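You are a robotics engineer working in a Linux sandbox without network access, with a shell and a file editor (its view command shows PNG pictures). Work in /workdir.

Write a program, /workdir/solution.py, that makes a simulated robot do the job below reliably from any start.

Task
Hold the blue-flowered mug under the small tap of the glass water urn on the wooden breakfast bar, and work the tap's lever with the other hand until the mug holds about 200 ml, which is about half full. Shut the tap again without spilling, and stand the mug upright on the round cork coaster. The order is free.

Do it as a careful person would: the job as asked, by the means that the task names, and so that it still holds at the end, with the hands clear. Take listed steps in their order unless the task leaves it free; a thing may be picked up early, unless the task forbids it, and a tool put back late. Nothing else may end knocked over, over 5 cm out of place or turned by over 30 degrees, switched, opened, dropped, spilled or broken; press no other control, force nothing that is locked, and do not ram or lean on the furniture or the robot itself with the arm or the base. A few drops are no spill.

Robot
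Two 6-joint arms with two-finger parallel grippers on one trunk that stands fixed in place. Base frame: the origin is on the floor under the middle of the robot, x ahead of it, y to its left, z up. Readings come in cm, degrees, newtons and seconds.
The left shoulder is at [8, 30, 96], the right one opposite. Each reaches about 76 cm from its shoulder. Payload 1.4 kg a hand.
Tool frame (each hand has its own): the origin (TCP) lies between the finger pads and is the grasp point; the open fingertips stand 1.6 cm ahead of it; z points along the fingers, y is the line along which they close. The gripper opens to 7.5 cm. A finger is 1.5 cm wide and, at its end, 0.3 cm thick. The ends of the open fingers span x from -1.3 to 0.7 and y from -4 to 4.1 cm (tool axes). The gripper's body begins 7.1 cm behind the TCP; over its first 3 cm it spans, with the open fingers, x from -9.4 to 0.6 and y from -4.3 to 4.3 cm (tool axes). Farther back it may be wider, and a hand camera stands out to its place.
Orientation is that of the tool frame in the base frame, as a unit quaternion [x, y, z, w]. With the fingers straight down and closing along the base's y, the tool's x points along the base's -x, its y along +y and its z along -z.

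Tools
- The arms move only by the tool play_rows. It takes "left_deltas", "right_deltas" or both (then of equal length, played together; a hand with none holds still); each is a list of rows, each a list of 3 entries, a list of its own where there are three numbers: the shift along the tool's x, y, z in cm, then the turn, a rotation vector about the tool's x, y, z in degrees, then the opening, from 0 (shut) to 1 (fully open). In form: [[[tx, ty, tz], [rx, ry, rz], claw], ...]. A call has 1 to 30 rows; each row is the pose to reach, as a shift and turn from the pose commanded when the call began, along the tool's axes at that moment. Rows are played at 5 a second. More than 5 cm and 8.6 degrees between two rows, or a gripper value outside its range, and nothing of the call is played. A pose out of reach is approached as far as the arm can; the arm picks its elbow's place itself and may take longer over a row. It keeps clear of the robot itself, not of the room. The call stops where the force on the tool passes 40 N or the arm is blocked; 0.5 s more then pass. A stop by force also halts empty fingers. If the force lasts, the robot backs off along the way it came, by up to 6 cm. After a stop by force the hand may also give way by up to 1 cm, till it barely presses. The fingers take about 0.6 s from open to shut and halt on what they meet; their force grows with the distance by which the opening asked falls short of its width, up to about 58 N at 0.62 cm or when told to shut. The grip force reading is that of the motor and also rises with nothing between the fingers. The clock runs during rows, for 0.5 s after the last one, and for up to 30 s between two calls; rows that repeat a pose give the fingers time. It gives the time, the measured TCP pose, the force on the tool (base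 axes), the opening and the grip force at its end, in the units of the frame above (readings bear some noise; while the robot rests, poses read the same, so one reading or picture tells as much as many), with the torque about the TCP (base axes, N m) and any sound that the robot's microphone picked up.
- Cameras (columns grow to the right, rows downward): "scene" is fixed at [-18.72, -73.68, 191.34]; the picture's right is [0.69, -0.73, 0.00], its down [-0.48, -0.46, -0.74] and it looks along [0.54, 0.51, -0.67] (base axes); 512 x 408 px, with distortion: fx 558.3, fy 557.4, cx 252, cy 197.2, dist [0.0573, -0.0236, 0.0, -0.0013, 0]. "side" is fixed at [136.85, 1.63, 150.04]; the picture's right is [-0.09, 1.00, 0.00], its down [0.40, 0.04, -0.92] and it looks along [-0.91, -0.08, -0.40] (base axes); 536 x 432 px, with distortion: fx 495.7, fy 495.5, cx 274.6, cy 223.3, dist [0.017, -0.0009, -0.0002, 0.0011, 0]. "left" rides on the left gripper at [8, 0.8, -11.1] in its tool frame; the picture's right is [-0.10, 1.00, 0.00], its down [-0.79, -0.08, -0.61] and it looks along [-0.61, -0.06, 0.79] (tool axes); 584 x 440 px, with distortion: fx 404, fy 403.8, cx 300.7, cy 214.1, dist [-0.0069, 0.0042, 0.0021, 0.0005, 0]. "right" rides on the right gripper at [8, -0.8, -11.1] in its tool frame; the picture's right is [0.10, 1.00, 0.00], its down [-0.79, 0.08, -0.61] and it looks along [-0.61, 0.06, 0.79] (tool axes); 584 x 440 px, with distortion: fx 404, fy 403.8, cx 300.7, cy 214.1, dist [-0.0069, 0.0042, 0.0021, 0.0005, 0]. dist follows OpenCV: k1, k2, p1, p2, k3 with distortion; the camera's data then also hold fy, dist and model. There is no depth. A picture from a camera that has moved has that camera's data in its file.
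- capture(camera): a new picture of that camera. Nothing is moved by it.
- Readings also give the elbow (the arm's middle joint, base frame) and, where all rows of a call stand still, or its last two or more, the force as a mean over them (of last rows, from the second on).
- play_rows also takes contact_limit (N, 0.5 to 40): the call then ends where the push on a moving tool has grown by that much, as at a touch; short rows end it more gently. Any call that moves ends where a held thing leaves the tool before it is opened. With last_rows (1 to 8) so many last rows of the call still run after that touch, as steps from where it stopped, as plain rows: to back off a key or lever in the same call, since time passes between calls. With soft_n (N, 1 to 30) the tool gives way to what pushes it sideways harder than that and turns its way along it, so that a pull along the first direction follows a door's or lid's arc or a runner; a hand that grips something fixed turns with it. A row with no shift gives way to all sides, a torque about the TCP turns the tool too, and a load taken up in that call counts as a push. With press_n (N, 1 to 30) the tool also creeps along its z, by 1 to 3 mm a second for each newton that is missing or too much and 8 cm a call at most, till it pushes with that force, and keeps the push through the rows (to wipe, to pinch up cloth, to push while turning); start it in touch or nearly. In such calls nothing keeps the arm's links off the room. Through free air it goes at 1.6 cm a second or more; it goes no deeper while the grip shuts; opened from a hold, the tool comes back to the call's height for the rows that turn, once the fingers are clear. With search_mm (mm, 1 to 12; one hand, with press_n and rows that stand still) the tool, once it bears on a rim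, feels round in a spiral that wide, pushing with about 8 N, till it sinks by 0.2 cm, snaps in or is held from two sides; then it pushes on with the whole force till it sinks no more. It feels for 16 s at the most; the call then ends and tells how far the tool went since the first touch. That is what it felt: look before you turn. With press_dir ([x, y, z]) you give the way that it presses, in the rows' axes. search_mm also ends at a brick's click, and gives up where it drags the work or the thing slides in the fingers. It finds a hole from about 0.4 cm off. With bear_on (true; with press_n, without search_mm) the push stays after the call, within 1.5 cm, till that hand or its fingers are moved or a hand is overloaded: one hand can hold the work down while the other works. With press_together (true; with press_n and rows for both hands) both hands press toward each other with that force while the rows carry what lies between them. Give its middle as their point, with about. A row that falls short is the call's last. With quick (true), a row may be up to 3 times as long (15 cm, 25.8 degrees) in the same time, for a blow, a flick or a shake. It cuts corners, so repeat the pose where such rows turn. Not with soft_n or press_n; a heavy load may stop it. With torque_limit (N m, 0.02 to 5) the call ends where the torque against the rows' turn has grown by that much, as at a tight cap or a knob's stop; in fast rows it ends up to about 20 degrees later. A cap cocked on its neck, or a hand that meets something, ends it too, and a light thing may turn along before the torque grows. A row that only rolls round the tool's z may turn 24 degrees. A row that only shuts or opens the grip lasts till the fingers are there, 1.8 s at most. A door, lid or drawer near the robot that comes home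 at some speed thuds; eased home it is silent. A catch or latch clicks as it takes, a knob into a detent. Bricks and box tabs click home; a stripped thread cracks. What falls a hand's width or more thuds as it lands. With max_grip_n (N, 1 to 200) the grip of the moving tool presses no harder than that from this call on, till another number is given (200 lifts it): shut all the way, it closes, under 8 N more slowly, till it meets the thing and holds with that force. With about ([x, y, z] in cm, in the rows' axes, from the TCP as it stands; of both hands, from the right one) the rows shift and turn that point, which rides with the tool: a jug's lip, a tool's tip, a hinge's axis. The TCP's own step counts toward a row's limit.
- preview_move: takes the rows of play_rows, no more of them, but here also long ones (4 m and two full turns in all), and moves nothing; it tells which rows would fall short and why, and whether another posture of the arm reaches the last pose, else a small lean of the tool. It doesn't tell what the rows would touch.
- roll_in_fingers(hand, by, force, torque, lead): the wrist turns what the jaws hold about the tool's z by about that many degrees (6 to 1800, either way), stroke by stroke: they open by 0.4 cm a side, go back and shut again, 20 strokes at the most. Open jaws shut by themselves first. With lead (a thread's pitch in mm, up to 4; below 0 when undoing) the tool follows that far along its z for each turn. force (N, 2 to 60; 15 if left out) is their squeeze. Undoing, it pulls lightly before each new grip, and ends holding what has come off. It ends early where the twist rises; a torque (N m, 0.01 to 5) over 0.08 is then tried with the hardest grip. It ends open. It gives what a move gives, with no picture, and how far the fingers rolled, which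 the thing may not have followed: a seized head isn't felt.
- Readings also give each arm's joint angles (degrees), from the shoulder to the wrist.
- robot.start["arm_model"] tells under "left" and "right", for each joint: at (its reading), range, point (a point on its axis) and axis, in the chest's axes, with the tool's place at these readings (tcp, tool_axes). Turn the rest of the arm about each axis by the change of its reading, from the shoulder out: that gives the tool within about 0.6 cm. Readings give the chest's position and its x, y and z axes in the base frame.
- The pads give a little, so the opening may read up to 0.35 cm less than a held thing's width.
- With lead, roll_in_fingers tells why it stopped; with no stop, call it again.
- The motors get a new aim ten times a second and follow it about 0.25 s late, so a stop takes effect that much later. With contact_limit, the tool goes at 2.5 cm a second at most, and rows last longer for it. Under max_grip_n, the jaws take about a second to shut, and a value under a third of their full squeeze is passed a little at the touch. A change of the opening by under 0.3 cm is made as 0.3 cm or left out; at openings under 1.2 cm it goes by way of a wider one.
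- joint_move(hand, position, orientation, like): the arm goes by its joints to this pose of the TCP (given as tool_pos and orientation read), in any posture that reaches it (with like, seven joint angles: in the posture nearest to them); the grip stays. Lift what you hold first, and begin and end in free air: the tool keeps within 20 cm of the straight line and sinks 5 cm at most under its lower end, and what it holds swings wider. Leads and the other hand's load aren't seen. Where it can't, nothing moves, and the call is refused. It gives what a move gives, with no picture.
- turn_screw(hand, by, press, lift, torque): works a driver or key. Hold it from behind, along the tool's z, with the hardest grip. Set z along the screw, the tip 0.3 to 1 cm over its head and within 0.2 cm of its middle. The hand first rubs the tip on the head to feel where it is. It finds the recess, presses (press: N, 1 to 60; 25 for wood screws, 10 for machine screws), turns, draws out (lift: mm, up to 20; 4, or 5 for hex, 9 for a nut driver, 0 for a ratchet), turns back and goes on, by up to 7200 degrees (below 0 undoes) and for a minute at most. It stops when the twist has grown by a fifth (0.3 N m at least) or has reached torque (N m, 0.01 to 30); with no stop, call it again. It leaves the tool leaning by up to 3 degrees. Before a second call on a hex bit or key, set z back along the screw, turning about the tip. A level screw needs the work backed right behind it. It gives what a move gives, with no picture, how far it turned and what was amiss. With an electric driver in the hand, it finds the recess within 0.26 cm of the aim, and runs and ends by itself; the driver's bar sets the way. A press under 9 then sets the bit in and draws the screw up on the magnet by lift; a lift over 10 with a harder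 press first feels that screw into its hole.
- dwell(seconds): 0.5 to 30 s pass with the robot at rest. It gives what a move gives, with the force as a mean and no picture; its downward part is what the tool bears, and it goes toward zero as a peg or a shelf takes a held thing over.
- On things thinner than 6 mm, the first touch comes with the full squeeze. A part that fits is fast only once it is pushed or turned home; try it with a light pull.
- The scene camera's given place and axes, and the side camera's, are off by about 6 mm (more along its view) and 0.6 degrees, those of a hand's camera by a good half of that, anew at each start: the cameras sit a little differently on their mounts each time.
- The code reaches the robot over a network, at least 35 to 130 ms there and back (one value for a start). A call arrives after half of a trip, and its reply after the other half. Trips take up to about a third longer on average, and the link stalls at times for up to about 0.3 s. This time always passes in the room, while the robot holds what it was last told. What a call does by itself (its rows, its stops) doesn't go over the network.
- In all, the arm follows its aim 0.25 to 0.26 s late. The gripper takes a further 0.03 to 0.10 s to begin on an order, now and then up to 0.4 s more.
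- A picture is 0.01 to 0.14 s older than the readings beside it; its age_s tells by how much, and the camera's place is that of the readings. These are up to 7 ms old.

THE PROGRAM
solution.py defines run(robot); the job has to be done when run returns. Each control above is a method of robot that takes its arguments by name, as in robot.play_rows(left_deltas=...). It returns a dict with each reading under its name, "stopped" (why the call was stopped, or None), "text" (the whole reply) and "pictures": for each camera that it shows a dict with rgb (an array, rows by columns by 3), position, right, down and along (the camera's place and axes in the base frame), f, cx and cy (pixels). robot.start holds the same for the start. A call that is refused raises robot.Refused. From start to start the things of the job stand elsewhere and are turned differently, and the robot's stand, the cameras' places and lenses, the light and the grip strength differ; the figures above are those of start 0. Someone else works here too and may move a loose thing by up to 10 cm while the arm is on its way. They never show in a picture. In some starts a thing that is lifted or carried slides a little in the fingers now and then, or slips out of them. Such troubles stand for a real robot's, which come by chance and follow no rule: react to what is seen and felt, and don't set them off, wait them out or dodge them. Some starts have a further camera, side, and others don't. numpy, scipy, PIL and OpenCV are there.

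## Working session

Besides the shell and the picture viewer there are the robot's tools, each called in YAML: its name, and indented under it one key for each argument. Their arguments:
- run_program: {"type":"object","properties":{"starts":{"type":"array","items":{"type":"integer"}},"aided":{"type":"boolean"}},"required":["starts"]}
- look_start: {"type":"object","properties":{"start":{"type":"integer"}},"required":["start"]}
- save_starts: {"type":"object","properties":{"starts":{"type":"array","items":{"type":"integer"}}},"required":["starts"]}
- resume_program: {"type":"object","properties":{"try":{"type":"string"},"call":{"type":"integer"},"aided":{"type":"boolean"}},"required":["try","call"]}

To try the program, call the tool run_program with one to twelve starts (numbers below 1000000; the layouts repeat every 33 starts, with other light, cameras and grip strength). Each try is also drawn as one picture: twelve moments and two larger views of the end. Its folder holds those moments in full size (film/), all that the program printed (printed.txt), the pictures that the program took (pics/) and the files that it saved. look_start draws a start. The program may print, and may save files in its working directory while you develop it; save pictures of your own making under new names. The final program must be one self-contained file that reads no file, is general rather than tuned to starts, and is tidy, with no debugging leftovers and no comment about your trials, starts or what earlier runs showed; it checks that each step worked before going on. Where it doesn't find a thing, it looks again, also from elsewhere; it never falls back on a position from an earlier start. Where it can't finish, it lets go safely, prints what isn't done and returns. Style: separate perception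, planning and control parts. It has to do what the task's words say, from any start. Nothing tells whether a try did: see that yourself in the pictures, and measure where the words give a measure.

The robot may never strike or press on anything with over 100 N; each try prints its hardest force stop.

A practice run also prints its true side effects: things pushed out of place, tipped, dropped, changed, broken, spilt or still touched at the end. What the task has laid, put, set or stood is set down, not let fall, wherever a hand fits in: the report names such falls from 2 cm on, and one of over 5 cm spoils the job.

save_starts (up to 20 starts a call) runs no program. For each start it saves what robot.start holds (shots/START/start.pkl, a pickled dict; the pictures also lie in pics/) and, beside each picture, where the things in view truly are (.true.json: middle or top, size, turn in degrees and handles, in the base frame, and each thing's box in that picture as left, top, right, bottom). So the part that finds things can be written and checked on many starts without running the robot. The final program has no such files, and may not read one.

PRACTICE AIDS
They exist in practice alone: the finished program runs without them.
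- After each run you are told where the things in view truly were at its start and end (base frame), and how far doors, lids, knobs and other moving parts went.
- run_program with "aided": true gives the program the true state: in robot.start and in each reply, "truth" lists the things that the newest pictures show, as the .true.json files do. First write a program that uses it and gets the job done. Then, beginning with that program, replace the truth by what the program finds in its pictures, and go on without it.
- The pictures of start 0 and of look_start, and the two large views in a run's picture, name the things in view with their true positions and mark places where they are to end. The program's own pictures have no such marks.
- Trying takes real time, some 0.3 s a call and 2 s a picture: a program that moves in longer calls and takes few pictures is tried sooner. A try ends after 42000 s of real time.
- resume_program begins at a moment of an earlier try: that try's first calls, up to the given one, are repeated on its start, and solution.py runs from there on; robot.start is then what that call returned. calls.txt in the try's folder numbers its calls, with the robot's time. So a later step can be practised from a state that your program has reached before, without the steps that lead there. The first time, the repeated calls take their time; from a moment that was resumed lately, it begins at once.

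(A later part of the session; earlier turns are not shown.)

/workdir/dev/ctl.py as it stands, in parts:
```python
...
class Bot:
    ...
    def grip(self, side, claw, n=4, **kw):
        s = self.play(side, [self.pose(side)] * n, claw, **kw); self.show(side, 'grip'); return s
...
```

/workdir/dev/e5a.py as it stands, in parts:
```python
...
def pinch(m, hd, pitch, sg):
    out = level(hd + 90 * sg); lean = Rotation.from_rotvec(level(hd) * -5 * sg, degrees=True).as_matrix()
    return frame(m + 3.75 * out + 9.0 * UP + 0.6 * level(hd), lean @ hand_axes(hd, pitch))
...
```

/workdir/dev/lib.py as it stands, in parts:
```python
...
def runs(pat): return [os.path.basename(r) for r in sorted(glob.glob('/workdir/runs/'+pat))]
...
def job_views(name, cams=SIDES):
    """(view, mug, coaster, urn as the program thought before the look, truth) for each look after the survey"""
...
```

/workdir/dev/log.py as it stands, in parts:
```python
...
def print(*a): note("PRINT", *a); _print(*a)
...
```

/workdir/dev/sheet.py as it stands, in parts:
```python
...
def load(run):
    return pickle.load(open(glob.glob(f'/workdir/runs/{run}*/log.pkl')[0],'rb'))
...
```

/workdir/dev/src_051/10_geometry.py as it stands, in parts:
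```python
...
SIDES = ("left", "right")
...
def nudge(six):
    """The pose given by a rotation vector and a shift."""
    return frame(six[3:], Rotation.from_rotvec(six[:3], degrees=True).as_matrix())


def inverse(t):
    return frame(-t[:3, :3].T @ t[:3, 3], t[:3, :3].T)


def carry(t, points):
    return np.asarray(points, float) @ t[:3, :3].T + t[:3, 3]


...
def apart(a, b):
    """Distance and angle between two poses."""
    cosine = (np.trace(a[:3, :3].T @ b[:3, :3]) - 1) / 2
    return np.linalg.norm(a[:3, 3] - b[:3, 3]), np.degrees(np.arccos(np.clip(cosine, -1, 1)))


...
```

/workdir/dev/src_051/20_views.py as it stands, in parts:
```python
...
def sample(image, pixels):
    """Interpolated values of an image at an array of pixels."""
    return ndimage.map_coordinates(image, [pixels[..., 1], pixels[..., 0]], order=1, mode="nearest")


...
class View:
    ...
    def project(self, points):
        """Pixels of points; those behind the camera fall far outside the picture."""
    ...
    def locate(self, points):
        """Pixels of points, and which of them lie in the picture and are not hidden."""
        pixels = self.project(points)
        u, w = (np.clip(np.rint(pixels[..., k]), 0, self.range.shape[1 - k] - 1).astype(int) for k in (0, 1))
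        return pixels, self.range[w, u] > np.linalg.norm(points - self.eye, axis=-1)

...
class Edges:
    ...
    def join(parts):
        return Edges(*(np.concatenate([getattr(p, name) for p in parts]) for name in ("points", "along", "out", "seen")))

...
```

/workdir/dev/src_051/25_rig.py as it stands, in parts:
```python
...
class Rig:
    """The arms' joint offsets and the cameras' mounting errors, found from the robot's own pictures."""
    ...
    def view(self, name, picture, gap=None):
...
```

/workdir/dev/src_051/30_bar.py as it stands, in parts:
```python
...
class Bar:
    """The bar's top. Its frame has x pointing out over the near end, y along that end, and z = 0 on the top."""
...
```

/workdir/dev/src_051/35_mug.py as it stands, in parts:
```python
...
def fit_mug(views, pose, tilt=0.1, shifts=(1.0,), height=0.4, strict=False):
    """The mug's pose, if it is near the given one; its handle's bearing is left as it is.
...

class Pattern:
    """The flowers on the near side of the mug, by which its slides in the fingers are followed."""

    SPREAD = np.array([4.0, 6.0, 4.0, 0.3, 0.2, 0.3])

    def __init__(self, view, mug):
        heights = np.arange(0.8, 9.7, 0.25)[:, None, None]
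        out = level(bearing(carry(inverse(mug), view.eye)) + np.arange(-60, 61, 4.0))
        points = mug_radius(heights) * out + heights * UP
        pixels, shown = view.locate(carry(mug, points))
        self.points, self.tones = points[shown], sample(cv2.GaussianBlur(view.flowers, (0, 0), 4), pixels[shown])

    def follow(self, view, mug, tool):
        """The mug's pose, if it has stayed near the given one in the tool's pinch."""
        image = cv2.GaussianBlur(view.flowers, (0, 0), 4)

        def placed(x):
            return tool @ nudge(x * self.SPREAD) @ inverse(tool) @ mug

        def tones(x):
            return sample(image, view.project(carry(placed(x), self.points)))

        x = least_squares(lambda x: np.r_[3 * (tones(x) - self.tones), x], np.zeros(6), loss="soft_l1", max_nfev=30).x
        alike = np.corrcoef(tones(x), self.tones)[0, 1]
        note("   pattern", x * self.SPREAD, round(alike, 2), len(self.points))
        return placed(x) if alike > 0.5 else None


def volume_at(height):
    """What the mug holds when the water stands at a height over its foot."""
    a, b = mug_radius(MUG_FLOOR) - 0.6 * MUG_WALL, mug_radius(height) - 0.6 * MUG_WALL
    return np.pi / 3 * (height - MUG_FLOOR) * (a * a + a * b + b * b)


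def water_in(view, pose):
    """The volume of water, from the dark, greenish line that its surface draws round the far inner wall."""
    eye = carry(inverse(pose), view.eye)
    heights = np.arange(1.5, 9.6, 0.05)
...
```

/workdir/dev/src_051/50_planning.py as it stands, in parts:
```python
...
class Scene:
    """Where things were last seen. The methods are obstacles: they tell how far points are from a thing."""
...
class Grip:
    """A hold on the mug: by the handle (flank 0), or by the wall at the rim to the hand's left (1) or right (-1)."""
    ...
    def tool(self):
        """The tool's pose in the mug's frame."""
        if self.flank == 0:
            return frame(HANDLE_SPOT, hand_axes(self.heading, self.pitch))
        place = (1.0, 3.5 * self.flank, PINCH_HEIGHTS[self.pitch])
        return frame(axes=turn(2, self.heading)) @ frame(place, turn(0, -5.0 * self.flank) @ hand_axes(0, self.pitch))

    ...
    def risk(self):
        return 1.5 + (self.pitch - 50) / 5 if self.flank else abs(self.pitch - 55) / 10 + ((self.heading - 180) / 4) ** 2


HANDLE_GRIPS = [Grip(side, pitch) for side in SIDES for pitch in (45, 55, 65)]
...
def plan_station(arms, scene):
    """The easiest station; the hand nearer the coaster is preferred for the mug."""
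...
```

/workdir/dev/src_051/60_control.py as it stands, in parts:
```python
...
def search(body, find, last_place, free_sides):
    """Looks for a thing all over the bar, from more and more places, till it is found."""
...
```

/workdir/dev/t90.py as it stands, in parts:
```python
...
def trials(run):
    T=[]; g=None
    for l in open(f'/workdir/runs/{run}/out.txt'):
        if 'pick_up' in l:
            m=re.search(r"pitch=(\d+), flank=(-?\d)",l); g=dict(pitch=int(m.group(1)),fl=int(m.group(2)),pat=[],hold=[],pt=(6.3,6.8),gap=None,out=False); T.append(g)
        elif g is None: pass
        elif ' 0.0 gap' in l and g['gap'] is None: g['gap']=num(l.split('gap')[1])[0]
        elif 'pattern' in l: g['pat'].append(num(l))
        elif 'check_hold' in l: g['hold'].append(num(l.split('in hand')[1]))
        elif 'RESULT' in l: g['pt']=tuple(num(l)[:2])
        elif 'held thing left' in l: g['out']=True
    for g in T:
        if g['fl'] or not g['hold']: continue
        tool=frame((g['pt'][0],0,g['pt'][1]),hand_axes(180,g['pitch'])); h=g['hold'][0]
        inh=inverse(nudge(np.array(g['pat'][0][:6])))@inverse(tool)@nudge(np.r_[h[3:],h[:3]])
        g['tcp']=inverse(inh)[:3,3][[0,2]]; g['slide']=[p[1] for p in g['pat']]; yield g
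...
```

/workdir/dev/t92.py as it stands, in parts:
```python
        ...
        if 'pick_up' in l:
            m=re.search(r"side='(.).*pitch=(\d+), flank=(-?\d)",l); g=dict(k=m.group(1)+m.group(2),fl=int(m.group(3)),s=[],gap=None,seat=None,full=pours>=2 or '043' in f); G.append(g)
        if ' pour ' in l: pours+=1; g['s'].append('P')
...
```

View /workdir/dev/c.png

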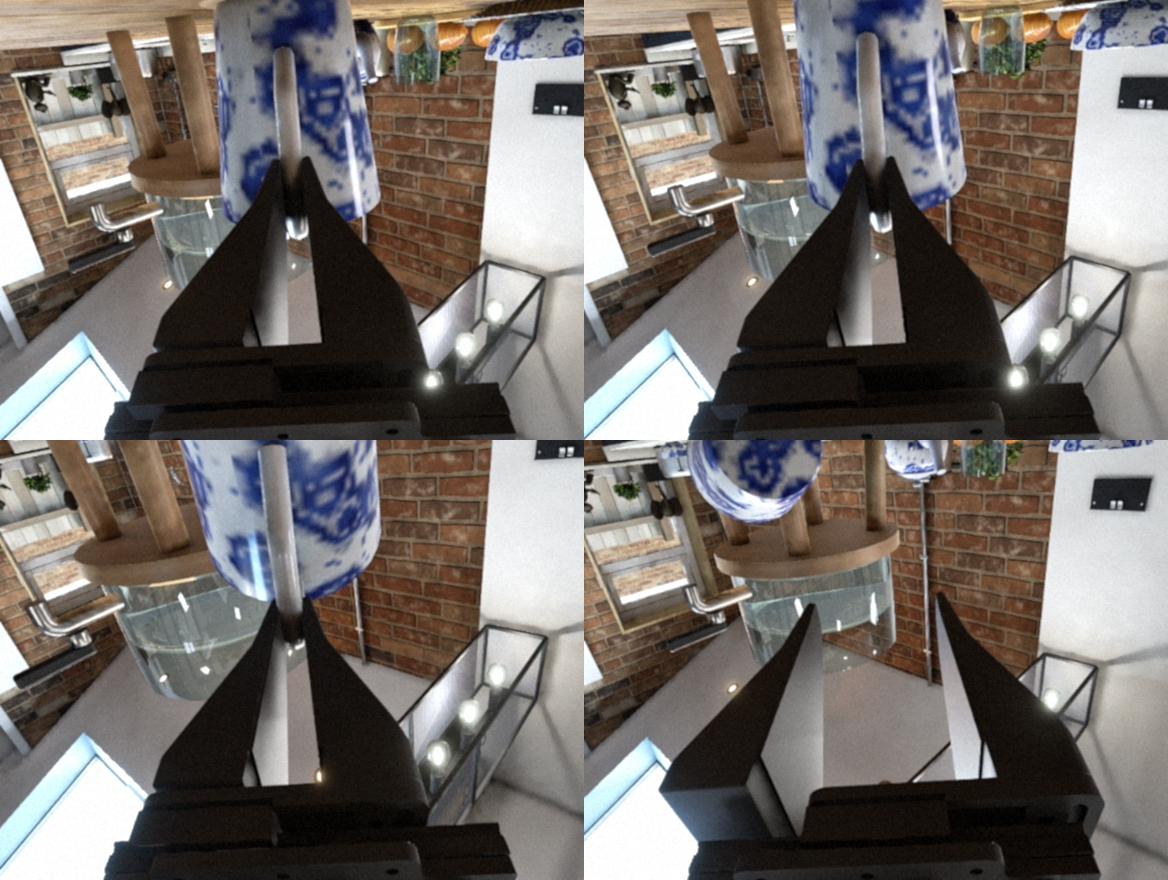

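```bash
cd /workdir && cat dev/lib.py; cat dev/sheet.py | head -30; grep -n "def sample" -A8 src/*.py; grep -n "class View" -A75 src/20_views.py; grep -n "def view" -A22 src/25_rig.py; grep -n "def nudge" -A5 src/10_geometry.py; grep -E "pattern|look left|RESULT" runs/052_start269/out.txt | grep -B3 "RESULT" | cut -c1-150
```

```text
import glob,sys,pickle,json,time
sys.path.insert(0,'/workdir/dev')
import os
for f in sorted(glob.glob(os.environ.get('SRC','/workdir/src')+'/*.py')): exec(compile(open(f).read(),f,'exec'))
VERBOSE=[False]
def note(*a):
    if VERBOSE[0]: print(*a)
from sheet import load,sheet
np.set_printoptions(precision=2,suppress=True,linewidth=170)
def tool_of(s,side): return frame(s[side+'_tool_pos'],Rotation.from_quat(s[side+'_orientation']).as_matrix())
def last(L,i): return next(s for _,s in L[i::-1] if 'clock' in s and 'left_tool_pos' in s)
def truth(L,i=None): return {t['name']:t for _,s in L[:None if i is None else i+1] for t in s.get('truth') or []}
def views_of(L,idx,rig):
    V=[]
    for i in idx:
        s=L[i][1]
        for c,p in s['pictures'].items():
            if i==0 and c in SIDES: continue
            v=rig.view(c,p,last(L,i).get(c+'_finger_gap')); v.i=i; V.append(v)
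    return V
def circ(c, r, z, n=90):
    a = np.linspace(0, 2 * np.pi, n); return np.c_[c[0] + r * np.cos(a), c[1] + r * np.sin(a), np.full(n, z)]
def draw(im, v, X, col, k=1, off=(0, 0), dots=0):
    uv = (v.project(X) - off + .5) * k - .5
    if dots:
        for u in uv.reshape(-1,2): cv2.circle(im, tuple(np.round(u * 16).astype(int)), int(16*dots), col, -1, cv2.LINE_AA, 4)
    else: cv2.polylines(im, [np.round(uv * 16).astype(np.int32)], False, col, 1, cv2.LINE_AA, 4)
def mug_axis(t): return np.array(t['centre']) - 2.0 * level(t['yaw'])
import os
def calibrated(name, upto=23, redo=False):
    L=load(name); rig=Rig(L[0][1]); f=f'/workdir/dev/cache/{name}.pkl'; os.makedirs('/workdir/dev/cache',exist_ok=True)
    idx=[i for i in range(min(upto,len(L))) if L[i][1]['pictures']]
    if redo or not os.path.exists(f):
        V=views_of(L,idx,rig); pairs=pickle.load(open(f,'rb'))[2] if os.path.exists(f) else matched_sights(V); rig.n=rig.calibrate(V,pairs)
        pickle.dump(({s:rig.arms[s].offsets for s in SIDES},rig.mounts,pairs),open(f,'wb'))
    off,rig.mounts,rig.pairs=pickle.load(open(f,'rb'))
    for s in SIDES: rig.arms[s].offsets=off[s]
    return L,rig,views_of(L,idx,rig)
def runs(pat): return [os.path.basename(r) for r in sorted(glob.glob('/workdir/runs/'+pat))]
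def truth_urn(T):
    if 'water filter urn tap' in T:
        t=T['water filter urn tap']; p=np.array(t['pivot']); d=bearing(np.array(t['handles'][0])-p)-t['now']; d=round(d/45)*45
    elif 'water filter urn' in T:
        t=T['water filter urn']; d=t['yaw']-90; p=np.array(t['centre'])+10*level(d)
    else: return None
    return frame((p[0],p[1],95),turn(2,float(d)))
def job_views(name, cams=SIDES):
    """(view, mug, coaster, urn as the program thought before the look, truth) for each look after the survey"""
    L=load(name); st=pickle.load(open(f'/workdir/runs/{name}/rig.pkl','rb')); rig=Rig(L[0][1]); rig.mounts=st['mounts']; out=[]
    for s in SIDES: rig.arms[s].offsets=st['off'][s]
    for i,cam,pose,sc,balls in st['marks']:
        if sc is None or cam not in cams: continue
        v=View(cam,L[i][1]['pictures'][cam]); v.i=i; v.pose=pose; v.run=name
        if cam in SIDES:
            v.gap=last(L,i)[cam+'_finger_gap']; v.tool=pose@inverse(rig.camera(cam))
            for part in gripper_hulls(v.gap): v.cover(carry(v.tool,part),0.0,12)
        for s in SIDES:
            if s!=cam: v.cover_balls(*balls[s])
        hide_behind_urn(v,sc[2]); out.append((v,*sc,truth(L,i)))
    return out
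def true_mug(T):
    t=T['floral mug']; return frame(mug_axis(t)-(0,0,5),turn(2,float(t['yaw'])))
def overlay(v,M,text=''):
    im=v.rgb[:,:,::-1].copy()
    if M is not None:
        e=mug_outline(M,v); ok=v.locate(e.points)[1]; draw(im,v,e.points[ok],(0,255,0),dots=1.5); draw(im,v,e.points[~ok],(0,0,255),dots=1)
    cv2.putText(im,f'{v.run[-2:]}:{v.i} {text}',(5,430),0,.7,(0,255,255),2); return im
import sys,pickle,cv2,numpy as np,glob
def load(run):
    return pickle.load(open(glob.glob(f'/workdir/runs/{run}*/log.pkl')[0],'rb'))
def sheet(ims,out,cols=3,w=584,h=440):
    ims=[cv2.resize(i,(w,h),interpolation=cv2.INTER_AREA) for i in ims]
    while len(ims)%cols: ims.append(np.zeros((h,w,3),np.uint8))
    cv2.imwrite(out,np.vstack([np.hstack(ims[i:i+cols]) for i in range(0,len(ims),cols)]))
if __name__=='__main__':
    L=load(sys.argv[1]); want=[int(a) for a in sys.argv[2:]]; ims=[]
    for i,(tag,s) in enumerate(L):
        if tag.startswith('cap') and (not want or i in want):
            for c,p in s['pictures'].items():
                im=p['rgb'][:,:,::-1].copy(); cv2.putText(im,f'{i} {c} {tag[4:]}',(5,20),0,.6,(0,255,255),2); ims.append(im)
    sheet(ims,'/workdir/dev/c.png',cols=3 if len(ims)>4 else 2)
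src/20_views.py:11:def sample(image, pixels):
src/20_views.py-12-    """Interpolated values of an image at an array of pixels."""
src/20_views.py-13-    return ndimage.map_coordinates(image, [pixels[..., 1], pixels[..., 0]], order=1, mode="nearest")
src/20_views.py-14-
src/20_views.py-15-
src/20_views.py-16-def ramp(values, zero, one):
src/20_views.py-17-    return np.clip((values - zero) / (one - zero), 0, 1)
src/20_views.py-18-
src/20_views.py-19-
28:class View:
29-    """A picture with the pose of the camera that took it."""
30-
31-    def __init__(self, name, picture):
32-        self.name = name
33-        self.tool = self.gap = None
34-        self.rgb = np.ascontiguousarray(picture["rgb"])
35-        axes = Rotation.from_matrix(np.c_[picture["right"], picture["down"], picture["along"]]).as_matrix()
36-        self.given = self.pose = frame(picture["position"], axes)
37-        self.lens = np.array([[picture["f"], 0, picture["cx"]], [0, picture.get("fy", picture["f"]), picture["cy"]], [0, 0, 1]])
38-        self.dist = np.array(picture.get("dist", np.zeros(5)), float)
39-        self.range = np.zeros(self.rgb.shape[:2], np.float32)
40-        self.range[2:-2, 2:-2] = np.inf
41-        logs = np.log(cv2.GaussianBlur(self.rgb.astype(np.float32), (0, 0), 0.7) + 20)
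42-        self.light, self.blue = logs.mean(2), logs[..., 2]
43-        self.cool = logs[..., 2] - logs[..., 0]
44-        self.green = 2 * logs[..., 1] - logs[..., 0] - logs[..., 2]
45-        navy = ramp(ndimage.gaussian_filter(self.cool + 2 * self.green, 1.0), 0.25, 0.5) * ramp(self.light, 4.8, 4.5)
46-        self.china = ramp(self.cool, -0.42, -0.07) * (1 - navy)
47-        self.flowers = ramp(self.cool, 0.2, 0.4) * (1 - navy)
48-
49-    @property
50-    def eye(self):
51-        return self.pose[:3, 3]
52-
53-    def project(self, points):
54-        """Pixels of points; those behind the camera fall far outside the picture."""
55-        v = (np.asarray(points, float) - self.eye) @ self.pose[:3, :3]
56-        depth = np.maximum(v[..., 2], 1e-3)
57-        x, y = np.clip(v[..., 0] / depth, -1.5, 1.5), np.clip(v[..., 1] / depth, -1.5, 1.5)
58-        k1, k2, p1, p2, k3 = self.dist
59-        r2 = np.minimum(x * x + y * y, 1.5)
60-        gain = 1 + r2 * (k1 + r2 * (k2 + r2 * k3))
61-        u = x * gain + 2 * p1 * x * y + p2 * (r2 + 2 * x * x)
62-        w = y * gain + p1 * (r2 + 2 * y * y) + 2 * p2 * x * y
63-        return np.stack([self.lens[0, 0] * u + self.lens[0, 2], self.lens[1, 1] * w + self.lens[1, 2]], -1)
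64-
65-    def sights(self, pixels):
66-        """Unit rays through pixels, in the camera's axes."""
67-        flat = cv2.undistortPoints(np.asarray(pixels, float).reshape(-1, 1, 2), self.lens, self.dist)[:, 0]
68-        return unit(np.c_[flat, np.ones(len(flat))])
69-
70-    def locate(self, points):
71-        """Pixels of points, and which of them lie in the picture and are not hidden."""
72-        pixels = self.project(points)
73-        u, w = (np.clip(np.rint(pixels[..., k]), 0, self.range.shape[1 - k] - 1).astype(int) for k in (0, 1))
74-        return pixels, self.range[w, u] > np.linalg.norm(points - self.eye, axis=-1)
75-
76-    def values(self, channel, points):
77-        """A channel's values at points, with 0 where they are not shown, and which are shown."""
78-        pixels, shown = self.locate(points)
79-        return sample(getattr(self, channel), pixels) * shown, shown
80-
81-    def shadow(self, corners, margin=1):
82-        """The pixels that a convex body covers."""
83-        mask = np.zeros(self.range.shape, np.uint8)
84-        hull = cv2.convexHull(np.rint(self.project(corners)).astype(np.int32))
85-        cv2.fillConvexPoly(mask, hull, 1)
86-        return cv2.polylines(mask, [hull], True, 1, margin) > 0
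87-
88-    def cover(self, corners, beyond, margin=3):
89-        """Notes that a convex body hides what lies beyond some distance."""
90-        if ((corners - self.eye) @ self.pose[:3, 2]).min() > 0.5:
91-            self.range[self.shadow(corners, margin) & (self.range > beyond)] = beyond
92-
93-    def cover_balls(self, centres, radii):
94-        for centre, radius in zip(centres, radii):
95-            axes = np.linalg.svd((centre - self.eye)[None])[2][[1, 2, 0]]
96-            self.cover(centre + radius * level(np.arange(0, 360, 30)) @ axes, np.linalg.norm(centre - self.eye))
97-
98-
99-@dataclass
100-class Edges:
101-    """Points on an outline, its direction there, the way out of the thing, and which points can be seen."""
102-    points: np.ndarray
103-    along: np.ndarray
65:    def view(self, name, picture, gap=None):
66-        view = View(name, picture)
67-        if name in SIDES:
68-            view.tool, view.gap = view.given @ inverse(self.seats[name]), gap
69-        self.place(view)
70-        if name in SIDES:
71-            for part in gripper_hulls(gap):
72-                view.cover(carry(self.arms[name].true(view.tool), part), 0.0, 12)
73-        return view
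74-
75-    def place(self, view):
76-        if view.tool is None:
77-            view.pose = view.given @ nudge(self.mounts[view.name])
78-        else:
79-            view.pose = self.arms[view.name].true(view.tool) @ self.camera(view.name)
80-        return view
81-
82-    def see_fingers(self, side, views):
83-        """How far a hand's camera is shifted on its mount, from where it sees the fingers."""
84-        def outline(shift, view):
85-            edges = finger_outline(7.5 if view.gap > 6 else 0.0)
86-            return edges.moved(view.pose @ inverse(self.seats[side] @ frame(shift)))
87-
73:def nudge(six):
74-    """The pose given by a rotation vector and a shift."""
75-    return frame(six[3:], Rotation.from_rotvec(six[:3], degrees=True).as_matrix())
76-
77-
78-def inverse(t):
   pattern [ 0.21  0.17  0.09 -0.   -0.01  0.01] 0.99 902
  #25 [283.9] look left TRUE mug [55.03 21.11 97.9 ] yaw 140.0 tilt 1 lever -0.0
   pattern [ 0.02 -0.11  0.02 -0.   -0.   -0.  ] 0.99 902
PRINT RESULT 7.15 7.25 70 0.82 [array([ 0.05, -0.12, -0.19]), -0.3, -0.5, -0.4]
--
   pattern [-0.02  0.25  0.03  0.    0.    0.02] 1.0 887
  #51 [309.2] look left TRUE mug [54.85 21.14 97.8 ] yaw 141.0 tilt 1 lever -0.0
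   pattern [ 0.62  0.95  0.02  0.01 -0.01  0.01] 1.0 887
PRINT RESULT 6.8 7.25 70 0.82 [array([ 0.21, -0.14, -0.12]), -0.2, -0.4, -1.4]
--
   pattern [ 0.42  5.05 -0.04  0.07  0.    0.03] 0.83 911
  #75 [334.0] look left TRUE mug [55.43 20.81 98.6 ] yaw 140.0 tilt 10 lever -0.0
   pattern [ 0.02  0.07 -0.01  0.    0.    0.  ] 0.83 911
PRINT RESULT 6.8 7.7 70 0.83 [array([ 1.08,  0.01, -1.07]), -8.2, -13.3, -13.4]
--
   pattern [-0.25  7.88 -0.29  0.13  0.01  0.03] 0.89 909
  #96 [354.6] look left TRUE mug [55.44 20.41 97.1 ] yaw 136.0 tilt 13 lever -0.0
   pattern [-0.06  6.16 -1.13  0.    0.    0.01] 0.84 909
PRINT RESULT 7.15 7.7 70 0.82 [array([ 1.29, -0.07, -1.11]), -7.9, 'the mug has slid too far in the fingers']
--
   pattern [-0.    0.07  0.02 -0.   -0.    0.01] 0.98 838
  #121 [379.4] look left TRUE mug [55.03 21.41 97.8 ] yaw 140.0 tilt 1 lever -0.0
   pattern [-0.2   0.03 -0.09 -0.    0.01 -0.  ] 0.98 838
PRINT RESULT 7.15 6.9 70 0.82 [array([-0.04,  0.07,  0.13]), -0.1, -0.1, -0.2]
--
   pattern [-0.03 10.12 -0.92  0.04  0.    0.08] 0.86 899
  #142 [399.7] look left TRUE mug [57.25 19.14 97.4 ] yaw 141.0 tilt 30 lever -0.0
   pattern [ 0.21  6.17 -0.12  0.04 -0.07  0.02] 0.37 899
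PRINT RESULT 7.15 7.25 75 0.82 [array([ 1.32,  0.04, -1.46]), -10.4, 'the mug has slipped']
--
   pattern [-0.03  6.25 -0.36  0.03  0.01  0.04] 0.95 892
  #164 [421.4] look left TRUE mug [57.23 18.91 96.9 ] yaw 140.0 tilt 17 lever -0.0
   pattern [ 0.58 14.92 -0.07  0.12 -0.01  0.03] 0.8 892
PRINT RESULT 6.8 7.25 75 0.83 [array([ 0.75, -0.02, -1.02]), -6.6, 'the mug has slid too far in the fingers']
--
   pattern [ 0.43  3.31 -0.05 -0.   -0.01  0.01] 0.91 875
  #187 [443.7] look left TRUE mug [55.13 20.71 98.2 ] yaw 140.0 tilt 9 lever -0.0
   pattern [ 0.   -0.02 -0.01 -0.   -0.   -0.  ] 0.91 875
PRINT RESULT 6.8 7.7 75 0.83 [array([ 1.17, -0.07, -1.29]), -9.6, -12.9, -12.9]
--
   pattern [ 0.26 14.08 -0.87  0.09 -0.    0.02] 0.79 909
  #208 [464.2] look left TRUE mug [55.11 20.99 97.4 ] yaw 135.0 tilt 29 lever -0.0
   pattern [ 0.5  14.79 -0.67  0.09 -0.01  0.01] 0.73 909
PRINT RESULT 7.15 7.7 75 0.82 [array([ 1.71, -0.1 , -1.36]), -13.9, 'the mug has slid too far in the fingers']
```

```bash
cd /workdir && cat > dev/t95.py <<'E'
exec(open('/workdir/dev/lib.py').read())
def follow(self, view, mug, tool, swing):
    image = cv2.GaussianBlur(view.flowers, (0, 0), 4)
    placed=lambda x: tool @ nudge(x * self.SPREAD) @ inverse(tool) @ mug
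    tones=lambda x: sample(image, view.project(carry(placed(x), self.points)))
    t=time.time()
    x = least_squares(lambda x: np.r_[3 * (tones(x) - self.tones), x], np.r_[0,swing/self.SPREAD[1],0,0,0,0], loss="soft_l1", max_nfev=30).x
    sh=view.locate(carry(placed(x), self.points))[1]
    print('   ',swing,x*self.SPREAD,round(np.corrcoef(tones(x), self.tones)[0, 1],2),round(np.corrcoef(tones(x)[sh], self.tones[sh])[0, 1],2),sh.sum(),round(time.time()-t,2))
    return placed(x)
for run,seq in (('053_start269',(20,22,24)),('052_start269',(138,140,142)),('052_start269',(204,206,208))):
    J={v.i:(v,m,T) for v,m,c,u,T in job_views(run,('left',))}
    print(run,[i for i in J if seq[0]-6<i<seq[-1]+2])
    seq=[i for i in J if i<=seq[-1]][-3:]
    v,m,T=J[seq[0]]; m2=fit_mug([v],m,shifts=(0.4,),height=0.15); P=Pattern(v,m2); ih=inverse(v.tool)@m2
    v,_,T=J[seq[1]]; ih=inverse(v.tool)@follow(P,v,v.tool@ih,v.tool,0)
    v,_,T=J[seq[2]]; print('  true tilt',T['floral mug'].get('tilt'))
    for sw in (0,10,20,30,40):
        M=follow(P,v,v.tool@ih,v.tool,sw); print('         tilt',np.degrees(np.arccos(M[2,2])).round(1))
E
python3 dev/t95.py
```

```text
Traceback (most recent call last):
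  File "/workdir/dev/t95.py", line 12, in <module>
    J={v.i:(v,m,T) for v,m,c,u,T in job_views(run,('left',))}
                                    ~~~~~~~~~^^^^^^^^^^^^^^^
  File "<string>", line 49, in job_views
  File "/workdir/src/25_rig.py", line 59, in __init__
    self.seats = {side: inverse(read_pose(start, side)) @ View(side, start["pictures"][side]).given for side in SIDES}
                                                                     ~~~~~~~~~~~~~~~~~^^^^^^
KeyError: 'left'
```

```bash
cd /workdir && cat > dev/t96.py <<'E'
exec(open('/workdir/dev/lib.py').read())
S=pickle.load(open('/workdir/dev/scenes.pkl','rb'))
out=[]
def note(*a):
    if a[0].strip()=='station': out.append(a[1])
for k in sorted(S):
    name,bp,u,c,m=S[k]; rig=Rig(pickle.load(open(f'/workdir/shots/{k}/start.pkl','rb'))); sc=Scene(Bar(bp),u,c,m); row=[]
    for p in (55,60,65):
        HANDLE_GRIPS[:]=[Grip(s,p) for s in SIDES]
        try:
            st=plan_station(rig.arms,sc); row.append(f'{out[-1][0]-st.grip.risk():5.1f} {st.grip.side[0]} yaw{st.yaw:5.0f} p{st.pitch} a{st.angle}')
        except Trouble: row.append('none'.ljust(26))
    print(f'{k:4d}',' | '.join(row))
E
python3 dev/t96.py
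```

```text
   0   4.4 l yaw  -55 p60 a35 |   2.3 l yaw  -65 p70 a35 |   0.4 l yaw  -70 p80 a35
   1   3.3 l yaw  -70 p80 a35 |   1.3 l yaw  -70 p80 a35 |   0.1 l yaw  -75 p80 a35
   2   1.5 l yaw  -80 p80 a35 |   0.2 l yaw  -80 p80 a35 |   0.1 l yaw  -85 p80 a35
   3 none                       |   3.0 l yaw  -65 p80 a35 |   1.1 l yaw  -70 p80 a35
   4   6.2 l yaw  -75 p90 a35 |   4.1 l yaw  -75 p90 a35 |   3.3 l yaw  -75 p90 a35
   5   0.3 l yaw  -90 p80 a35 |   0.1 l yaw  -90 p80 a35 |   0.1 l yaw  -90 p80 a35
   6  12.4 l yaw  -60 p70 a35 |   3.2 l yaw  -60 p70 a35 |   1.0 l yaw  -65 p80 a35
   7 none                       |  14.9 l yaw  -60 p80 a35 |   3.1 l yaw  -60 p80 a35
   8   8.8 r yaw  100 p80 a20 |   7.5 r yaw  100 p80 a20 |   6.7 r yaw  100 p80 a27
   9   7.0 l yaw  -60 p70 a35 |   2.4 l yaw  -65 p80 a35 |   0.4 l yaw  -70 p80 a35
  10 none                       |  12.2 r yaw   60 p60 a20 |  10.5 r yaw   65 p60 a20
  11 none                       |   4.4 l yaw  -60 p80 a35 |   1.4 l yaw  -65 p80 a35
  12   9.6 l yaw  -60 p60 a35 |   6.7 l yaw  -70 p80 a35 |   5.1 l yaw  -75 p80 a35
  13 none                       |   3.3 l yaw  -65 p80 a35 |   1.3 l yaw  -70 p80 a35
  14   0.3 l yaw  -90 p80 a35 |   0.1 l yaw  -90 p80 a35 |   0.1 l yaw  -90 p80 a35
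  15 none                       |   4.4 l yaw  -65 p90 a35 |   1.9 l yaw  -70 p90 a35
  16   0.3 l yaw  -90 p80 a35 |   0.1 l yaw  -90 p80 a35 |   0.1 l yaw  -95 p80 a35
  17   2.6 l yaw  -70 p80 a35 |   0.5 l yaw  -75 p80 a35 |   0.1 l yaw  -75 p80 a35
  18   8.8 r yaw  100 p80 a20 |   7.5 r yaw  100 p80 a20 |   6.4 r yaw  105 p80 a35
  19   8.8 r yaw  100 p80 a20 |   7.5 r yaw  100 p80 a20 |   6.4 r yaw  105 p80 a35
  20   0.6 l yaw  -85 p80 a35 |   0.1 l yaw  -85 p80 a35 |   0.1 l yaw  -90 p80 a35
  21  16.8 r yaw   95 p90 a20 |  14.3 r yaw  100 p90 a20 |  13.5 r yaw  100 p90 a20
  22   1.0 l yaw  -80 p80 a35 |   0.2 l yaw  -80 p80 a35 |   0.1 l yaw  -85 p80 a35
  23   1.0 l yaw  -80 p80 a35 |   0.1 l yaw  -85 p80 a35 |   0.1 l yaw  -85 p80 a35
  27   8.8 r yaw  100 p80 a20 |   7.5 r yaw  100 p80 a20 |   6.4 r yaw  105 p80 a35
  29   2.3 l yaw  -75 p80 a35 |   0.5 l yaw  -75 p80 a35 |   0.1 l yaw  -80 p80 a35
  30   2.6 l yaw  -70 p80 a35 |   0.5 l yaw  -75 p80 a35 |   0.1 l yaw  -80 p80 a35
  31   2.2 l yaw  -75 p80 a35 |   0.5 l yaw  -75 p80 a35 |   0.1 l yaw  -80 p80 a35
```

```bash
cd /workdir && python3 - <<'E'
s=open('dev/t95.py').read()
s=s.replace("def follow","_load=load\ndef load(r):\n    L=_load(r); L[0]=_load('049_start269')[0]; return L\ndef follow",1)
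open('dev/t95.py','w').write(s)
E
python3 dev/t95.py; for r in runs/037* runs/049* runs/050* runs/051*; do n=$(grep -c "stand it on the coaster this time, as.*\(left the tool\|has slipped\)" $r/printed.txt); m=$(grep -c "slid too far" $r/printed.txt); k=$(grep -c "fill the mug this time, as.*\(left the tool\|has slipped\)" $r/printed.txt); [ $((n+m+k)) -gt 0 ] && echo "$r full-slip $n slid $m fill-slip $k"; done
```

```text
053_start269 [17, 20, 22, 24]
    0 [-0.87  7.36 -0.12  0.04  0.01  0.04] 0.94 0.96 833 0.03
  true tilt 35
    0 [-0.06  1.8  -0.24  0.02 -0.01  0.03] 0.03 0.06 817 0.02
         tilt 3.2
    10 [-0.23 32.27 -1.03 -0.01 -0.   -0.07] 0.76 0.93 632 0.04
         tilt 31.8
    20 [ 0.16 31.72 -0.43 -0.02  0.   -0.01] 0.76 0.93 633 0.02
         tilt 31.3
    30 [-0.09 32.42 -0.73 -0.05 -0.01  0.01] 0.76 0.93 634 0.03
         tilt 32.0
    40 [-0.06 33.13 -0.82 -0.06  0.01 -0.  ] 0.76 0.93 634 0.02
         tilt 32.7
052_start269 [135, 138, 140, 142]
    0 [ 0.04 10.73 -0.82  0.05  0.    0.06] 0.86 0.97 791 0.04
  true tilt 30
    0 [1.89 7.81 0.19 0.28 0.02 0.06] 0.54 0.62 697 0.04
         tilt 12.6
    10 [ 0.06 21.33  0.08  0.07 -0.03  0.04] 0.77 0.92 643 0.03
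         tilt 26.0
    20 [ 0.09 22.92  0.09  0.   -0.    0.02] 0.77 0.93 645 0.03
         tilt 27.6
    30 [ 0.3  24.16  0.26 -0.04  0.   -0.02] 0.77 0.93 646 0.01
         tilt 28.9
    40 [-0.67 24.97  0.13 -0.04 -0.04 -0.07] 0.77 0.93 645 0.03
         tilt 29.7
052_start269 [201, 204, 206, 208]
    0 [ 0.32 13.14 -0.84  0.17 -0.01  0.01] 0.79 0.91 759 0.04
  true tilt 29
    0 [ 0.25 14.96 -1.2   0.07  0.    0.01] 0.73 0.89 648 0.04
         tilt 21.0
    10 [ 0.75 17.23 -0.64 -0.    0.    0.04] 0.74 0.9 644 0.03
         tilt 23.3
    20 [ 0.78 18.73 -0.11 -0.07 -0.01  0.01] 0.74 0.91 643 0.03
         tilt 24.8
    30 [ 0.48 19.93 -0.02 -0.12 -0.03  0.02] 0.74 0.92 643 0.02
         tilt 26.0
    40 [ 1.17 19.12 -0.46 -0.07  0.04 -0.05] 0.74 0.91 644 0.03
         tilt 25.2
runs/037_start330 full-slip 1 slid 0 fill-slip 0
runs/037_start334 full-slip 1 slid 0 fill-slip 0
runs/037_start338 full-slip 0 slid 0 fill-slip 1
runs/037_start346 full-slip 1 slid 0 fill-slip 1
runs/037_start350 full-slip 0 slid 0 fill-slip 1
runs/037_start358 full-slip 0 slid 0 fill-slip 3
runs/037_start365 full-slip 2 slid 0 fill-slip 1
runs/037_start373 full-slip 1 slid 0 fill-slip 3
runs/049_start286 full-slip 0 slid 0 fill-slip 1
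runs/049_start307 full-slip 0 slid 1 fill-slip 2
runs/049_start311 full-slip 0 slid 0 fill-slip 2
runs/049_start313 full-slip 0 slid 0 fill-slip 2
runs/049_start315 full-slip 1 slid 1 fill-slip 0
runs/049_start326 full-slip 0 slid 1 fill-slip 1
runs/050_start403 full-slip 0 slid 0 fill-slip 2
runs/050_start404 full-slip 0 slid 2 fill-slip 1
runs/050_start405 full-slip 0 slid 1 fill-slip 0
runs/050_start406 full-slip 1 slid 0 fill-slip 1
runs/050_start409 full-slip 0 slid 1 fill-slip 2
runs/050_start410 full-slip 0 slid 1 fill-slip 2
runs/051_start412 full-slip 0 slid 0 fill-slip 1
runs/051_start415 full-slip 1 slid 0 fill-slip 3
runs/051_start417 full-slip 1 slid 0 fill-slip 0
runs/051_start419 full-slip 0 slid 0 fill-slip 2
runs/051_start420 full-slip 0 slid 0 fill-slip 1
runs/051_start423 full-slip 1 slid 0 fill-slip 1
```

```bash
cd /workdir && python3 - <<'E'
p='src/35_mug.py'; s=open(p).read()
a=s.index('    def follow(self, view, mug, tool):'); b=s.index('def volume_at')
s=s[:a]+'''    def follow(self, view, mug, tool):
        """The mug's pose, if it has stayed near the given one or has only swung down about the tool's pinch."""
        image = cv2.GaussianBlur(view.flowers, (0, 0), 4)

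        def placed(x):
            return tool @ nudge(x * self.SPREAD) @ inverse(tool) @ mug

        def tones(x):
            return sample(image, view.project(carry(placed(x), self.points)))

        def fit(swing):
            x = np.array([0, swing, 0, 0, 0, 0]) / self.SPREAD
            for _ in range(2):
                shown = view.locate(carry(placed(x), self.points))[1]
                x = least_squares(lambda x: np.r_[3 * (tones(x) - self.tones)[shown], x], x, loss="soft_l1", max_nfev=30).x
            return np.corrcoef(tones(x)[shown], self.tones[shown])[0, 1] if shown.mean() > 0.4 else 0.0, x

        alike, x = fit(0.0)
        if not alike > 0.8:
            alike, x = max((alike, x), fit(15.0), fit(30.0), key=lambda found: found[0])
        note("   pattern", x * self.SPREAD, round(alike, 2), len(self.points))
        return placed(x) if alike > 0.5 else None


'''+s[b:]
open(p,'w').write(s)
E
cat > dev/t97.py <<'E'
exec(open('/workdir/dev/lib.py').read())
import re
_load=load
def load(r):
    L=_load(r)
    if r[:3] in('052','053'): L[0]=_load('049_start269')[0]
    return L
src=open('/workdir/dev/src_051/35_mug.py').read(); a=src.index('class Pattern'); b=src.index('def volume_at'); exec(src[a:b].replace('class Pattern','class Old'))
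N=[]
def note(*a):
    if 'pattern' in a[0]: N.append(a)
for run in runs(sys.argv[1]):
    txt=open(f'/workdir/runs/{run}/out.txt').read().split('\n'); J={v.i:(v,m,T) for v,m,c,u,T in job_views(run)}
    seqs=[]; last_look=None; want=False; g=None
    for l in txt:
        if ' pick_up ' in l: g=re.search(r"side='(.).*pitch=(\d+), flank=(-?\d)",l).groups(); want='wait'
        if want=='wait' and ' 0.0 gap' in l: want='look'
        m=re.match(r'\s+#(\d+) .* look (left|right)',l)
        if m:
            last_look=int(m.group(1))
            if want=='look': seqs.append([g,last_look]); want=False
        if l.startswith('   pattern'): seqs[-1].append(last_look)
    for g,i0,*rest in seqs:
        if not rest: continue
        v,m,T=J[i0]; m2=fit_mug([v],m,tilt=2.0 if g[2]!='0' else .1,shifts=(0.4,),height=0.15); m2=m if m2 is None else m2
        P=[Old(v,m2),Pattern(v,m2)]; ih=[inverse(v.tool)@m2]*2; out=[]
        for i in rest:
            v,_,T=J[i]; t=[]
            for k in (0,1):
                M=P[k].follow(v,v.tool@ih[k],v.tool)
                if M is not None: ih[k]=inverse(v.tool)@M
                t.append('X' if M is None else f'{np.degrees(np.arccos(min(1,M[2,2]))):.0f}')
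            d=apart(ih[0],ih[1])[1]
            if d>1 or N[-1][2]<.85: out.append(f"#{i} old {t[0]}({N[-2][2]}) new {t[1]}({N[-1][2]}) true {T['floral mug'].get('tilt')} d{d:.0f};")
        print(run[-3:],*g,len(rest),*out,flush=True)
E
(OMP_NUM_THREADS=1 python3 dev/t97.py '05[23]*' > dev/a.txt 2>&1 & OMP_NUM_THREADS=1 python3 dev/t97.py '049*' > dev/b.txt 2>&1; wait); cat dev/a.txt; awk 'NF>5' dev/b.txt | cut -c1-420; wc -l dev/b.txt
```

```text
269 l 70 0 3
269 l 70 0 3
269 l 70 0 3
269 l 70 0 2
269 l 70 0 3
269 l 75 0 2 #142 old 13(0.54) new 25(0.91) true 30 d12;
269 l 75 0 2 #164 old 15(0.8) new 12(0.94) true 17 d3;
269 l 75 0 3
269 l 75 0 2 #208 old 21(0.73) new 23(0.9) true 29 d2;
269 l 75 0 2 #24 old X(0.03) new 32(0.93) true 35 d33;
305 r 50 1 3 #43 old 5(0.91) new 4(0.89) true 4 d1;
305 r 65 0 11 #112 old 5(0.95) new 5(0.95) true 4 d1; #114 old 6(0.91) new 5(0.91) true 5 d1;
307 r 74 1 2 #40 old X(0.42) new 4(0.96) true 4 d10; #42 old X(0.25) new 1(0.92) true 3 d15;
311 r 55 0 1 #57 old X(0.0) new 39(0.6) true 0 d41;
311 r 55 0 3 #87 old 1(0.95) new 0(0.95) true 1 d1;
313 r 50 -1 1 #39 old X(0.05) new X(0.26) true 7 d0;
313 r 50 -1 2 #91 old X(0.23) new X(0.22) true 2 d0;
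315 r 50 -1 4 #40 old 1(0.83) new 1(0.83) true 0 d0; #42 old 1(0.7) new 0(0.71) true 0 d0; #44 old 1(0.75) new 1(0.75) true 1 d0;
315 r 65 0 12 #97 old 1(0.61) new 1(0.61) true 1 d0; #99 old 1(0.61) new 1(0.61) true 1 d1; #109 old 1(0.58) new 5(0.59) true 1 d5; #117 old 1(0.59) new 5(0.59) true 1 d4; #125 old 1(0.59) new 5(0.59) true 2 d4; #132 old 7(0.66) new 16(0.66) true 9 d9; #142 old 2(0.64) new 10(0.63) true 4 d8; #149 old 3(0.64) new 10(0.63) true 5 d7; #154 old 9(0.69) new 16(0.69) true 10 d7; #156 old 11(0.84) new 18(0.86) true 11 d7;
315 l 55 0 7 #251 old 1(0.97) new 2(0.97) true 1 d1;
316 r 50 1 3 #40 old 0(0.85) new 0(0.84) true 1 d0;
318 r 50 -1 4 #39 old 1(0.81) new 1(0.83) true 1 d0; #41 old 1(0.75) new 0(0.77) true 1 d1; #43 old 1(0.75) new 2(0.78) true 2 d3;
318 r 65 0 12 #94 old 0(0.72) new 4(0.72) true 1 d4; #97 old 1(0.73) new 5(0.73) true 1 d4; #110 old 1(0.71) new 4(0.71) true 1 d4; #118 old 0(0.72) new 4(0.72) true 1 d4; #128 old 1(0.72) new 4(0.72) true 1 d3; #137 old 5(0.73) new 8(0.73) true 5 d3; #142 old 2(0.77) new 4(0.77) true 1 d2; #144 old 2(0.92) new 4(0.92) true 0 d2; #146 old 3(0.97) new 5(0.97) true 1 d2; #148 old 3(0.98) new 5(0.98) true 1 d2;
326 r 55 0 3 #62 old X(-0.01) new 30(0.85) true 0 d32;
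326 l 65 0 14 #145 old 15(0.56) new 24(0.91) true 27 d9;
45 dev/b.txt
```

```bash
cd /workdir && python3 - <<'E'
p='src/35_mug.py'; s=open(p).read()
s=s.replace('''        alike, x = fit(0.0)
        if not alike > 0.8:
            alike, x = max((alike, x), fit(15.0), fit(30.0), key=lambda found: found[0])
''','''        alike, x = fit(0.0)
        for swung in map(fit, (15.0, 30.0) if alike < 0.75 else ()):
            if swung[0] > max(alike + 0.15, 0.75):
                alike, x = swung
''')
open(p,'w').write(s)
E
(OMP_NUM_THREADS=1 python3 dev/t97.py '05[23]*' > dev/a.txt 2>&1 & OMP_NUM_THREADS=1 python3 dev/t97.py '049*' > dev/b.txt 2>&1; wait); awk 'NF>5' dev/a.txt dev/b.txt | cut -c1-420; grep -n "#9[0-9] .*look right" runs/049_start315/out.txt | head -3; ls runs/049_start315/pics | tr '\n' ' ' | cut -c1-1500
```

```text
269 l 75 0 2 #142 old 13(0.54) new 25(0.91) true 30 d12;
269 l 75 0 2 #164 old 15(0.8) new 12(0.94) true 17 d3;
269 l 75 0 2 #208 old 21(0.73) new 23(0.9) true 29 d2;
269 l 75 0 2 #24 old X(0.03) new 31(0.93) true 35 d32;
305 r 50 1 3 #43 old 5(0.91) new 4(0.89) true 4 d1;
305 r 65 0 11 #112 old 5(0.95) new 5(0.95) true 4 d1; #114 old 6(0.91) new 5(0.91) true 5 d1;
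307 r 74 1 2 #40 old X(0.42) new 4(0.96) true 4 d10; #42 old X(0.25) new 1(0.92) true 3 d15;
311 r 55 0 1 #57 old X(0.0) new X(0.08) true 0 d0;
311 r 55 0 3 #87 old 1(0.95) new 0(0.95) true 1 d1;
313 r 50 -1 1 #39 old X(0.05) new X(0.06) true 7 d0;
313 r 50 -1 2 #91 old X(0.23) new X(0.22) true 2 d0;
315 r 50 -1 4 #40 old 1(0.83) new 1(0.83) true 0 d0; #42 old 1(0.7) new 0(0.71) true 0 d0; #44 old 1(0.75) new 1(0.75) true 1 d0;
315 r 65 0 12 #97 old 1(0.61) new 1(0.61) true 1 d0; #99 old 1(0.61) new 1(0.61) true 1 d1; #109 old 1(0.58) new 0(0.58) true 1 d1; #117 old 1(0.59) new 1(0.59) true 1 d2; #125 old 1(0.59) new 0(0.59) true 2 d1; #132 old 7(0.66) new 7(0.65) true 9 d1; #142 old 2(0.64) new 2(0.64) true 4 d1; #149 old 3(0.64) new 4(0.64) true 5 d2; #154 old 9(0.69) new 11(0.7) true 10 d2; #156 old 11(0.84) new 13(0.87) true 11 d2;
315 l 55 0 7 #251 old 1(0.97) new 2(0.97) true 1 d1;
316 r 50 1 3 #40 old 0(0.85) new 0(0.84) true 1 d0;
318 r 50 -1 4 #39 old 1(0.81) new 1(0.83) true 1 d0; #41 old 1(0.75) new 0(0.77) true 1 d1; #43 old 1(0.75) new 1(0.77) true 2 d1;
318 r 65 0 12 #94 old 0(0.72) new 0(0.72) true 1 d0; #97 old 1(0.73) new 1(0.73) true 1 d0; #110 old 1(0.71) new 0(0.71) true 1 d0; #118 old 0(0.72) new 0(0.72) true 1 d0; #128 old 1(0.72) new 1(0.72) true 1 d0; #137 old 5(0.73) new 3(0.72) true 5 d2; #142 old 2(0.77) new 0(0.77) true 1 d2; #144 old 2(0.92) new 1(0.93) true 0 d1; #146 old 3(0.97) new 2(0.97) true 1 d1; #148 old 3(0.98) new 2(0.98) true 1 d1;
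326 r 55 0 3 #62 old X(-0.01) new 30(0.85) true 0 d32;
326 l 65 0 14 #145 old 15(0.56) new 24(0.91) true 27 d9;
146:  #91 [138.1] look right TRUE mug [ 48.67 -15.12  95.  ] yaw 159.0 tilt 0 lever 0.0
149:  #93 [140.2] look right TRUE mug [ 48.77 -15.02  96.8 ] yaw 159.0 tilt 0 lever 0.0
153:  #95 [144.2] look right TRUE mug [50.33 -4.98 96.8 ] yaw -165.0 tilt 1 lever 0.0
000_left.json 000_left.png 000_right.json 000_right.png 000_scene.json 000_scene.png 000_side.json 000_side.png 004_left.json 004_left.png 005_right.json 005_right.png 007_left.json 007_left.png 008_right.json 008_right.png 011_left.json 011_left.png 012_right.json 012_right.png 014_left.json 014_left.png 015_right.json 015_right.png 018_left.json 018_left.png 019_right.json 019_right.png 021_left.json 021_left.png 022_right.json 022_right.png 025_left.json 025_left.png 026_right.json 026_right.png 027_scene.json 027_scene.png 028_side.json 028_side.png 033_right.json 033_right.png 034_scene.json 034_scene.png 035_side.json 035_side.png 037_right.json 037_right.png 041_right.json 041_right.png 045_right.json 045_right.png 048_right.json 048_right.png 050_right.json 050_right.png 053_right.json 053_right.png 062_right.json 062_right.png 063_scene.json 063_scene.png 064_side.json 064_side.png 068_left.json 068_left.png 069_scene.json 069_scene.png 070_side.json 070_side.png 072_left.json 072_left.png 080_left.json 080_left.png 083_left.json 083_left.png 085_left.json 085_left.png 088_left.json 088_left.png 095_left.json 095_left.png 096_scene.json 096_scene.png 097_side.json 097_side.png 101_right.json 101_right.png 102_scene.json 102_scene.png 103_side.json 103_side.png 105_right.json 105_right.png 108_right.json 108_right.png 111_right.json 111_right.png 113_right.json 113_right.png 116_right.json 116_right.png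 118_right.json 118_right.png 120_left.json 120_left.png 123_left.
```

```bash
cd /workdir && sed -e 's/^VARIANTS = .*/SLIDING_PITCH = 100.0\nVARIANTS = [(7.15, 6.9, 75), (7.15, 7.7, 75), (7.15, 7.25, 75), (6.8, 7.25, 75), (7.15, 7.7, 70)] * 2/' dev/e23.py > dev/e24.py && python3 dev/mkres.py 049_start269 139 e24.py && wc solution.py
```

```text
  2000  11889 101781 solution.py
```

resume_program:
  try: "049_start269"
  call: 139
  aided: true

```text
start 269: the program crashed; ended at 613 s after 255 calls; force stops 0; side effects: mug broken; spilled 198 ml or g; something was spilt; picture: runs/054_start269/film.png
truly, at the start (base frame, cm): floral mug middle [59.8, -17.2, 100.0], turned 97.0 degrees; cork coaster middle [55.4, 21.9, 95.3], turned -172.0 degrees; water filter urn tap middle [49.0, 1.0, 113.1], turned to 0.0 degrees (shut 0.0, open 80.0)
truly, at the end (base frame, cm): floral mug middle [-1118.4, -723.5, -6003.7], turned -105.0 degrees; cork coaster middle [54.2, 22.6, 95.3], turned 176.0 degrees; water filter urn tap middle [49.0, 1.1, 113.1], turned to -0.0 degrees (shut 0.0, open 80.0)
truly, parts that move: water filter urn tap turns from 0 (shut) to 80 (open) degrees: 0 at the start, 0 to 0 on the way, -0 at the end
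RESULT 7.15 6.9 75 0.82 [array([ 0.07, -0.25, -0.38]), -1.8, 'the mug has slid too far in the fingers']
RESULT 7.15 7.7 75 0.82 [array([ 1.38, -0.  , -1.18]), -11.0, 'the mug has slid too far in the fingers']
RESULT 7.15 7.25 75 0.82 [array([ 1.49,  0.05, -1.54]), -11.9, 'the mug has slid too far in the fingers']
RESULT 6.8 7.25 75 None ['the fingers missed the mug']
RESULT 7.15 7.7 70 0.83 [array([ 1.94, -0.1 , -1.25]), -12.1, 'the mug has slid too far in the fingers']
RESULT 7.15 6.9 75 0.82 [array([ 0.2 , -0.09, -0.33]), -3.1, 'the mug has slid too far in the fingers']
RESULT 7.15 7.7 75 0.82 [array([ 1.29,  0.07, -1.51]), -10.8, 'the mug has slid too far in the fingers']
RESULT 7.15 7.25 75 None ['the mug is not where it was']
RESULT 6.8 7.25 75 0.82 [array([ 1.67, -0.14, -1.49]), -11.7, 'the mug has slid too far in the fingers']
RESULT 7.15 7.7 70 None ['the mug has slid too far in the fingers']
Traceback (most recent call last):
  File "solution.py", line 1998, in go
    c.sight("left", handle=True)
    ~~~~~~~^^^^^^^^^^^^^^^^^^^^^
  File "solution.py", line 1923, in g
    out = f(self, *a, **k)
  File "solution.py", line 1556, in sight
    raise Trouble("the mug is not where it was")
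<run_path>.Trouble: the mug is not where it was

During handling of the above exception, another exception occurred:

Traceback (most recent call last):
  File "solution.py", line 1950, in run
    _run(r)
    ~~~~^^^
  File "solution.py", line 1968, in _run
    go(robot, body)
    ~~^^^^^^^^^^^^^
  File "solution.py", line 2000, in go
    body.rest("left"); c.find_mug_again()
                       ~~~~~~~~~~~~~~~~^^
  File "solution.py", line 1923, in g
    out = f(self, *a, **k)
  File "solution.py", line 1705, in find_mug_again
    self.scene.mug = search(self.body, find_mug, carry(self.scene.mug, (0, 0, 5)), SIDES)
                     ~~~~~~^^^^^^^^^^^^^^^^^^^^^^^^^^^^^^^^^^^^^^^^^^^^^^^^^^^^^^^^^^^^^^
  File "solution.py", line 1498, in search
    raise Trouble("a thing is not to be seen on the bar")
<run_path>.Trouble: a thing is not to be seen on the bar
```

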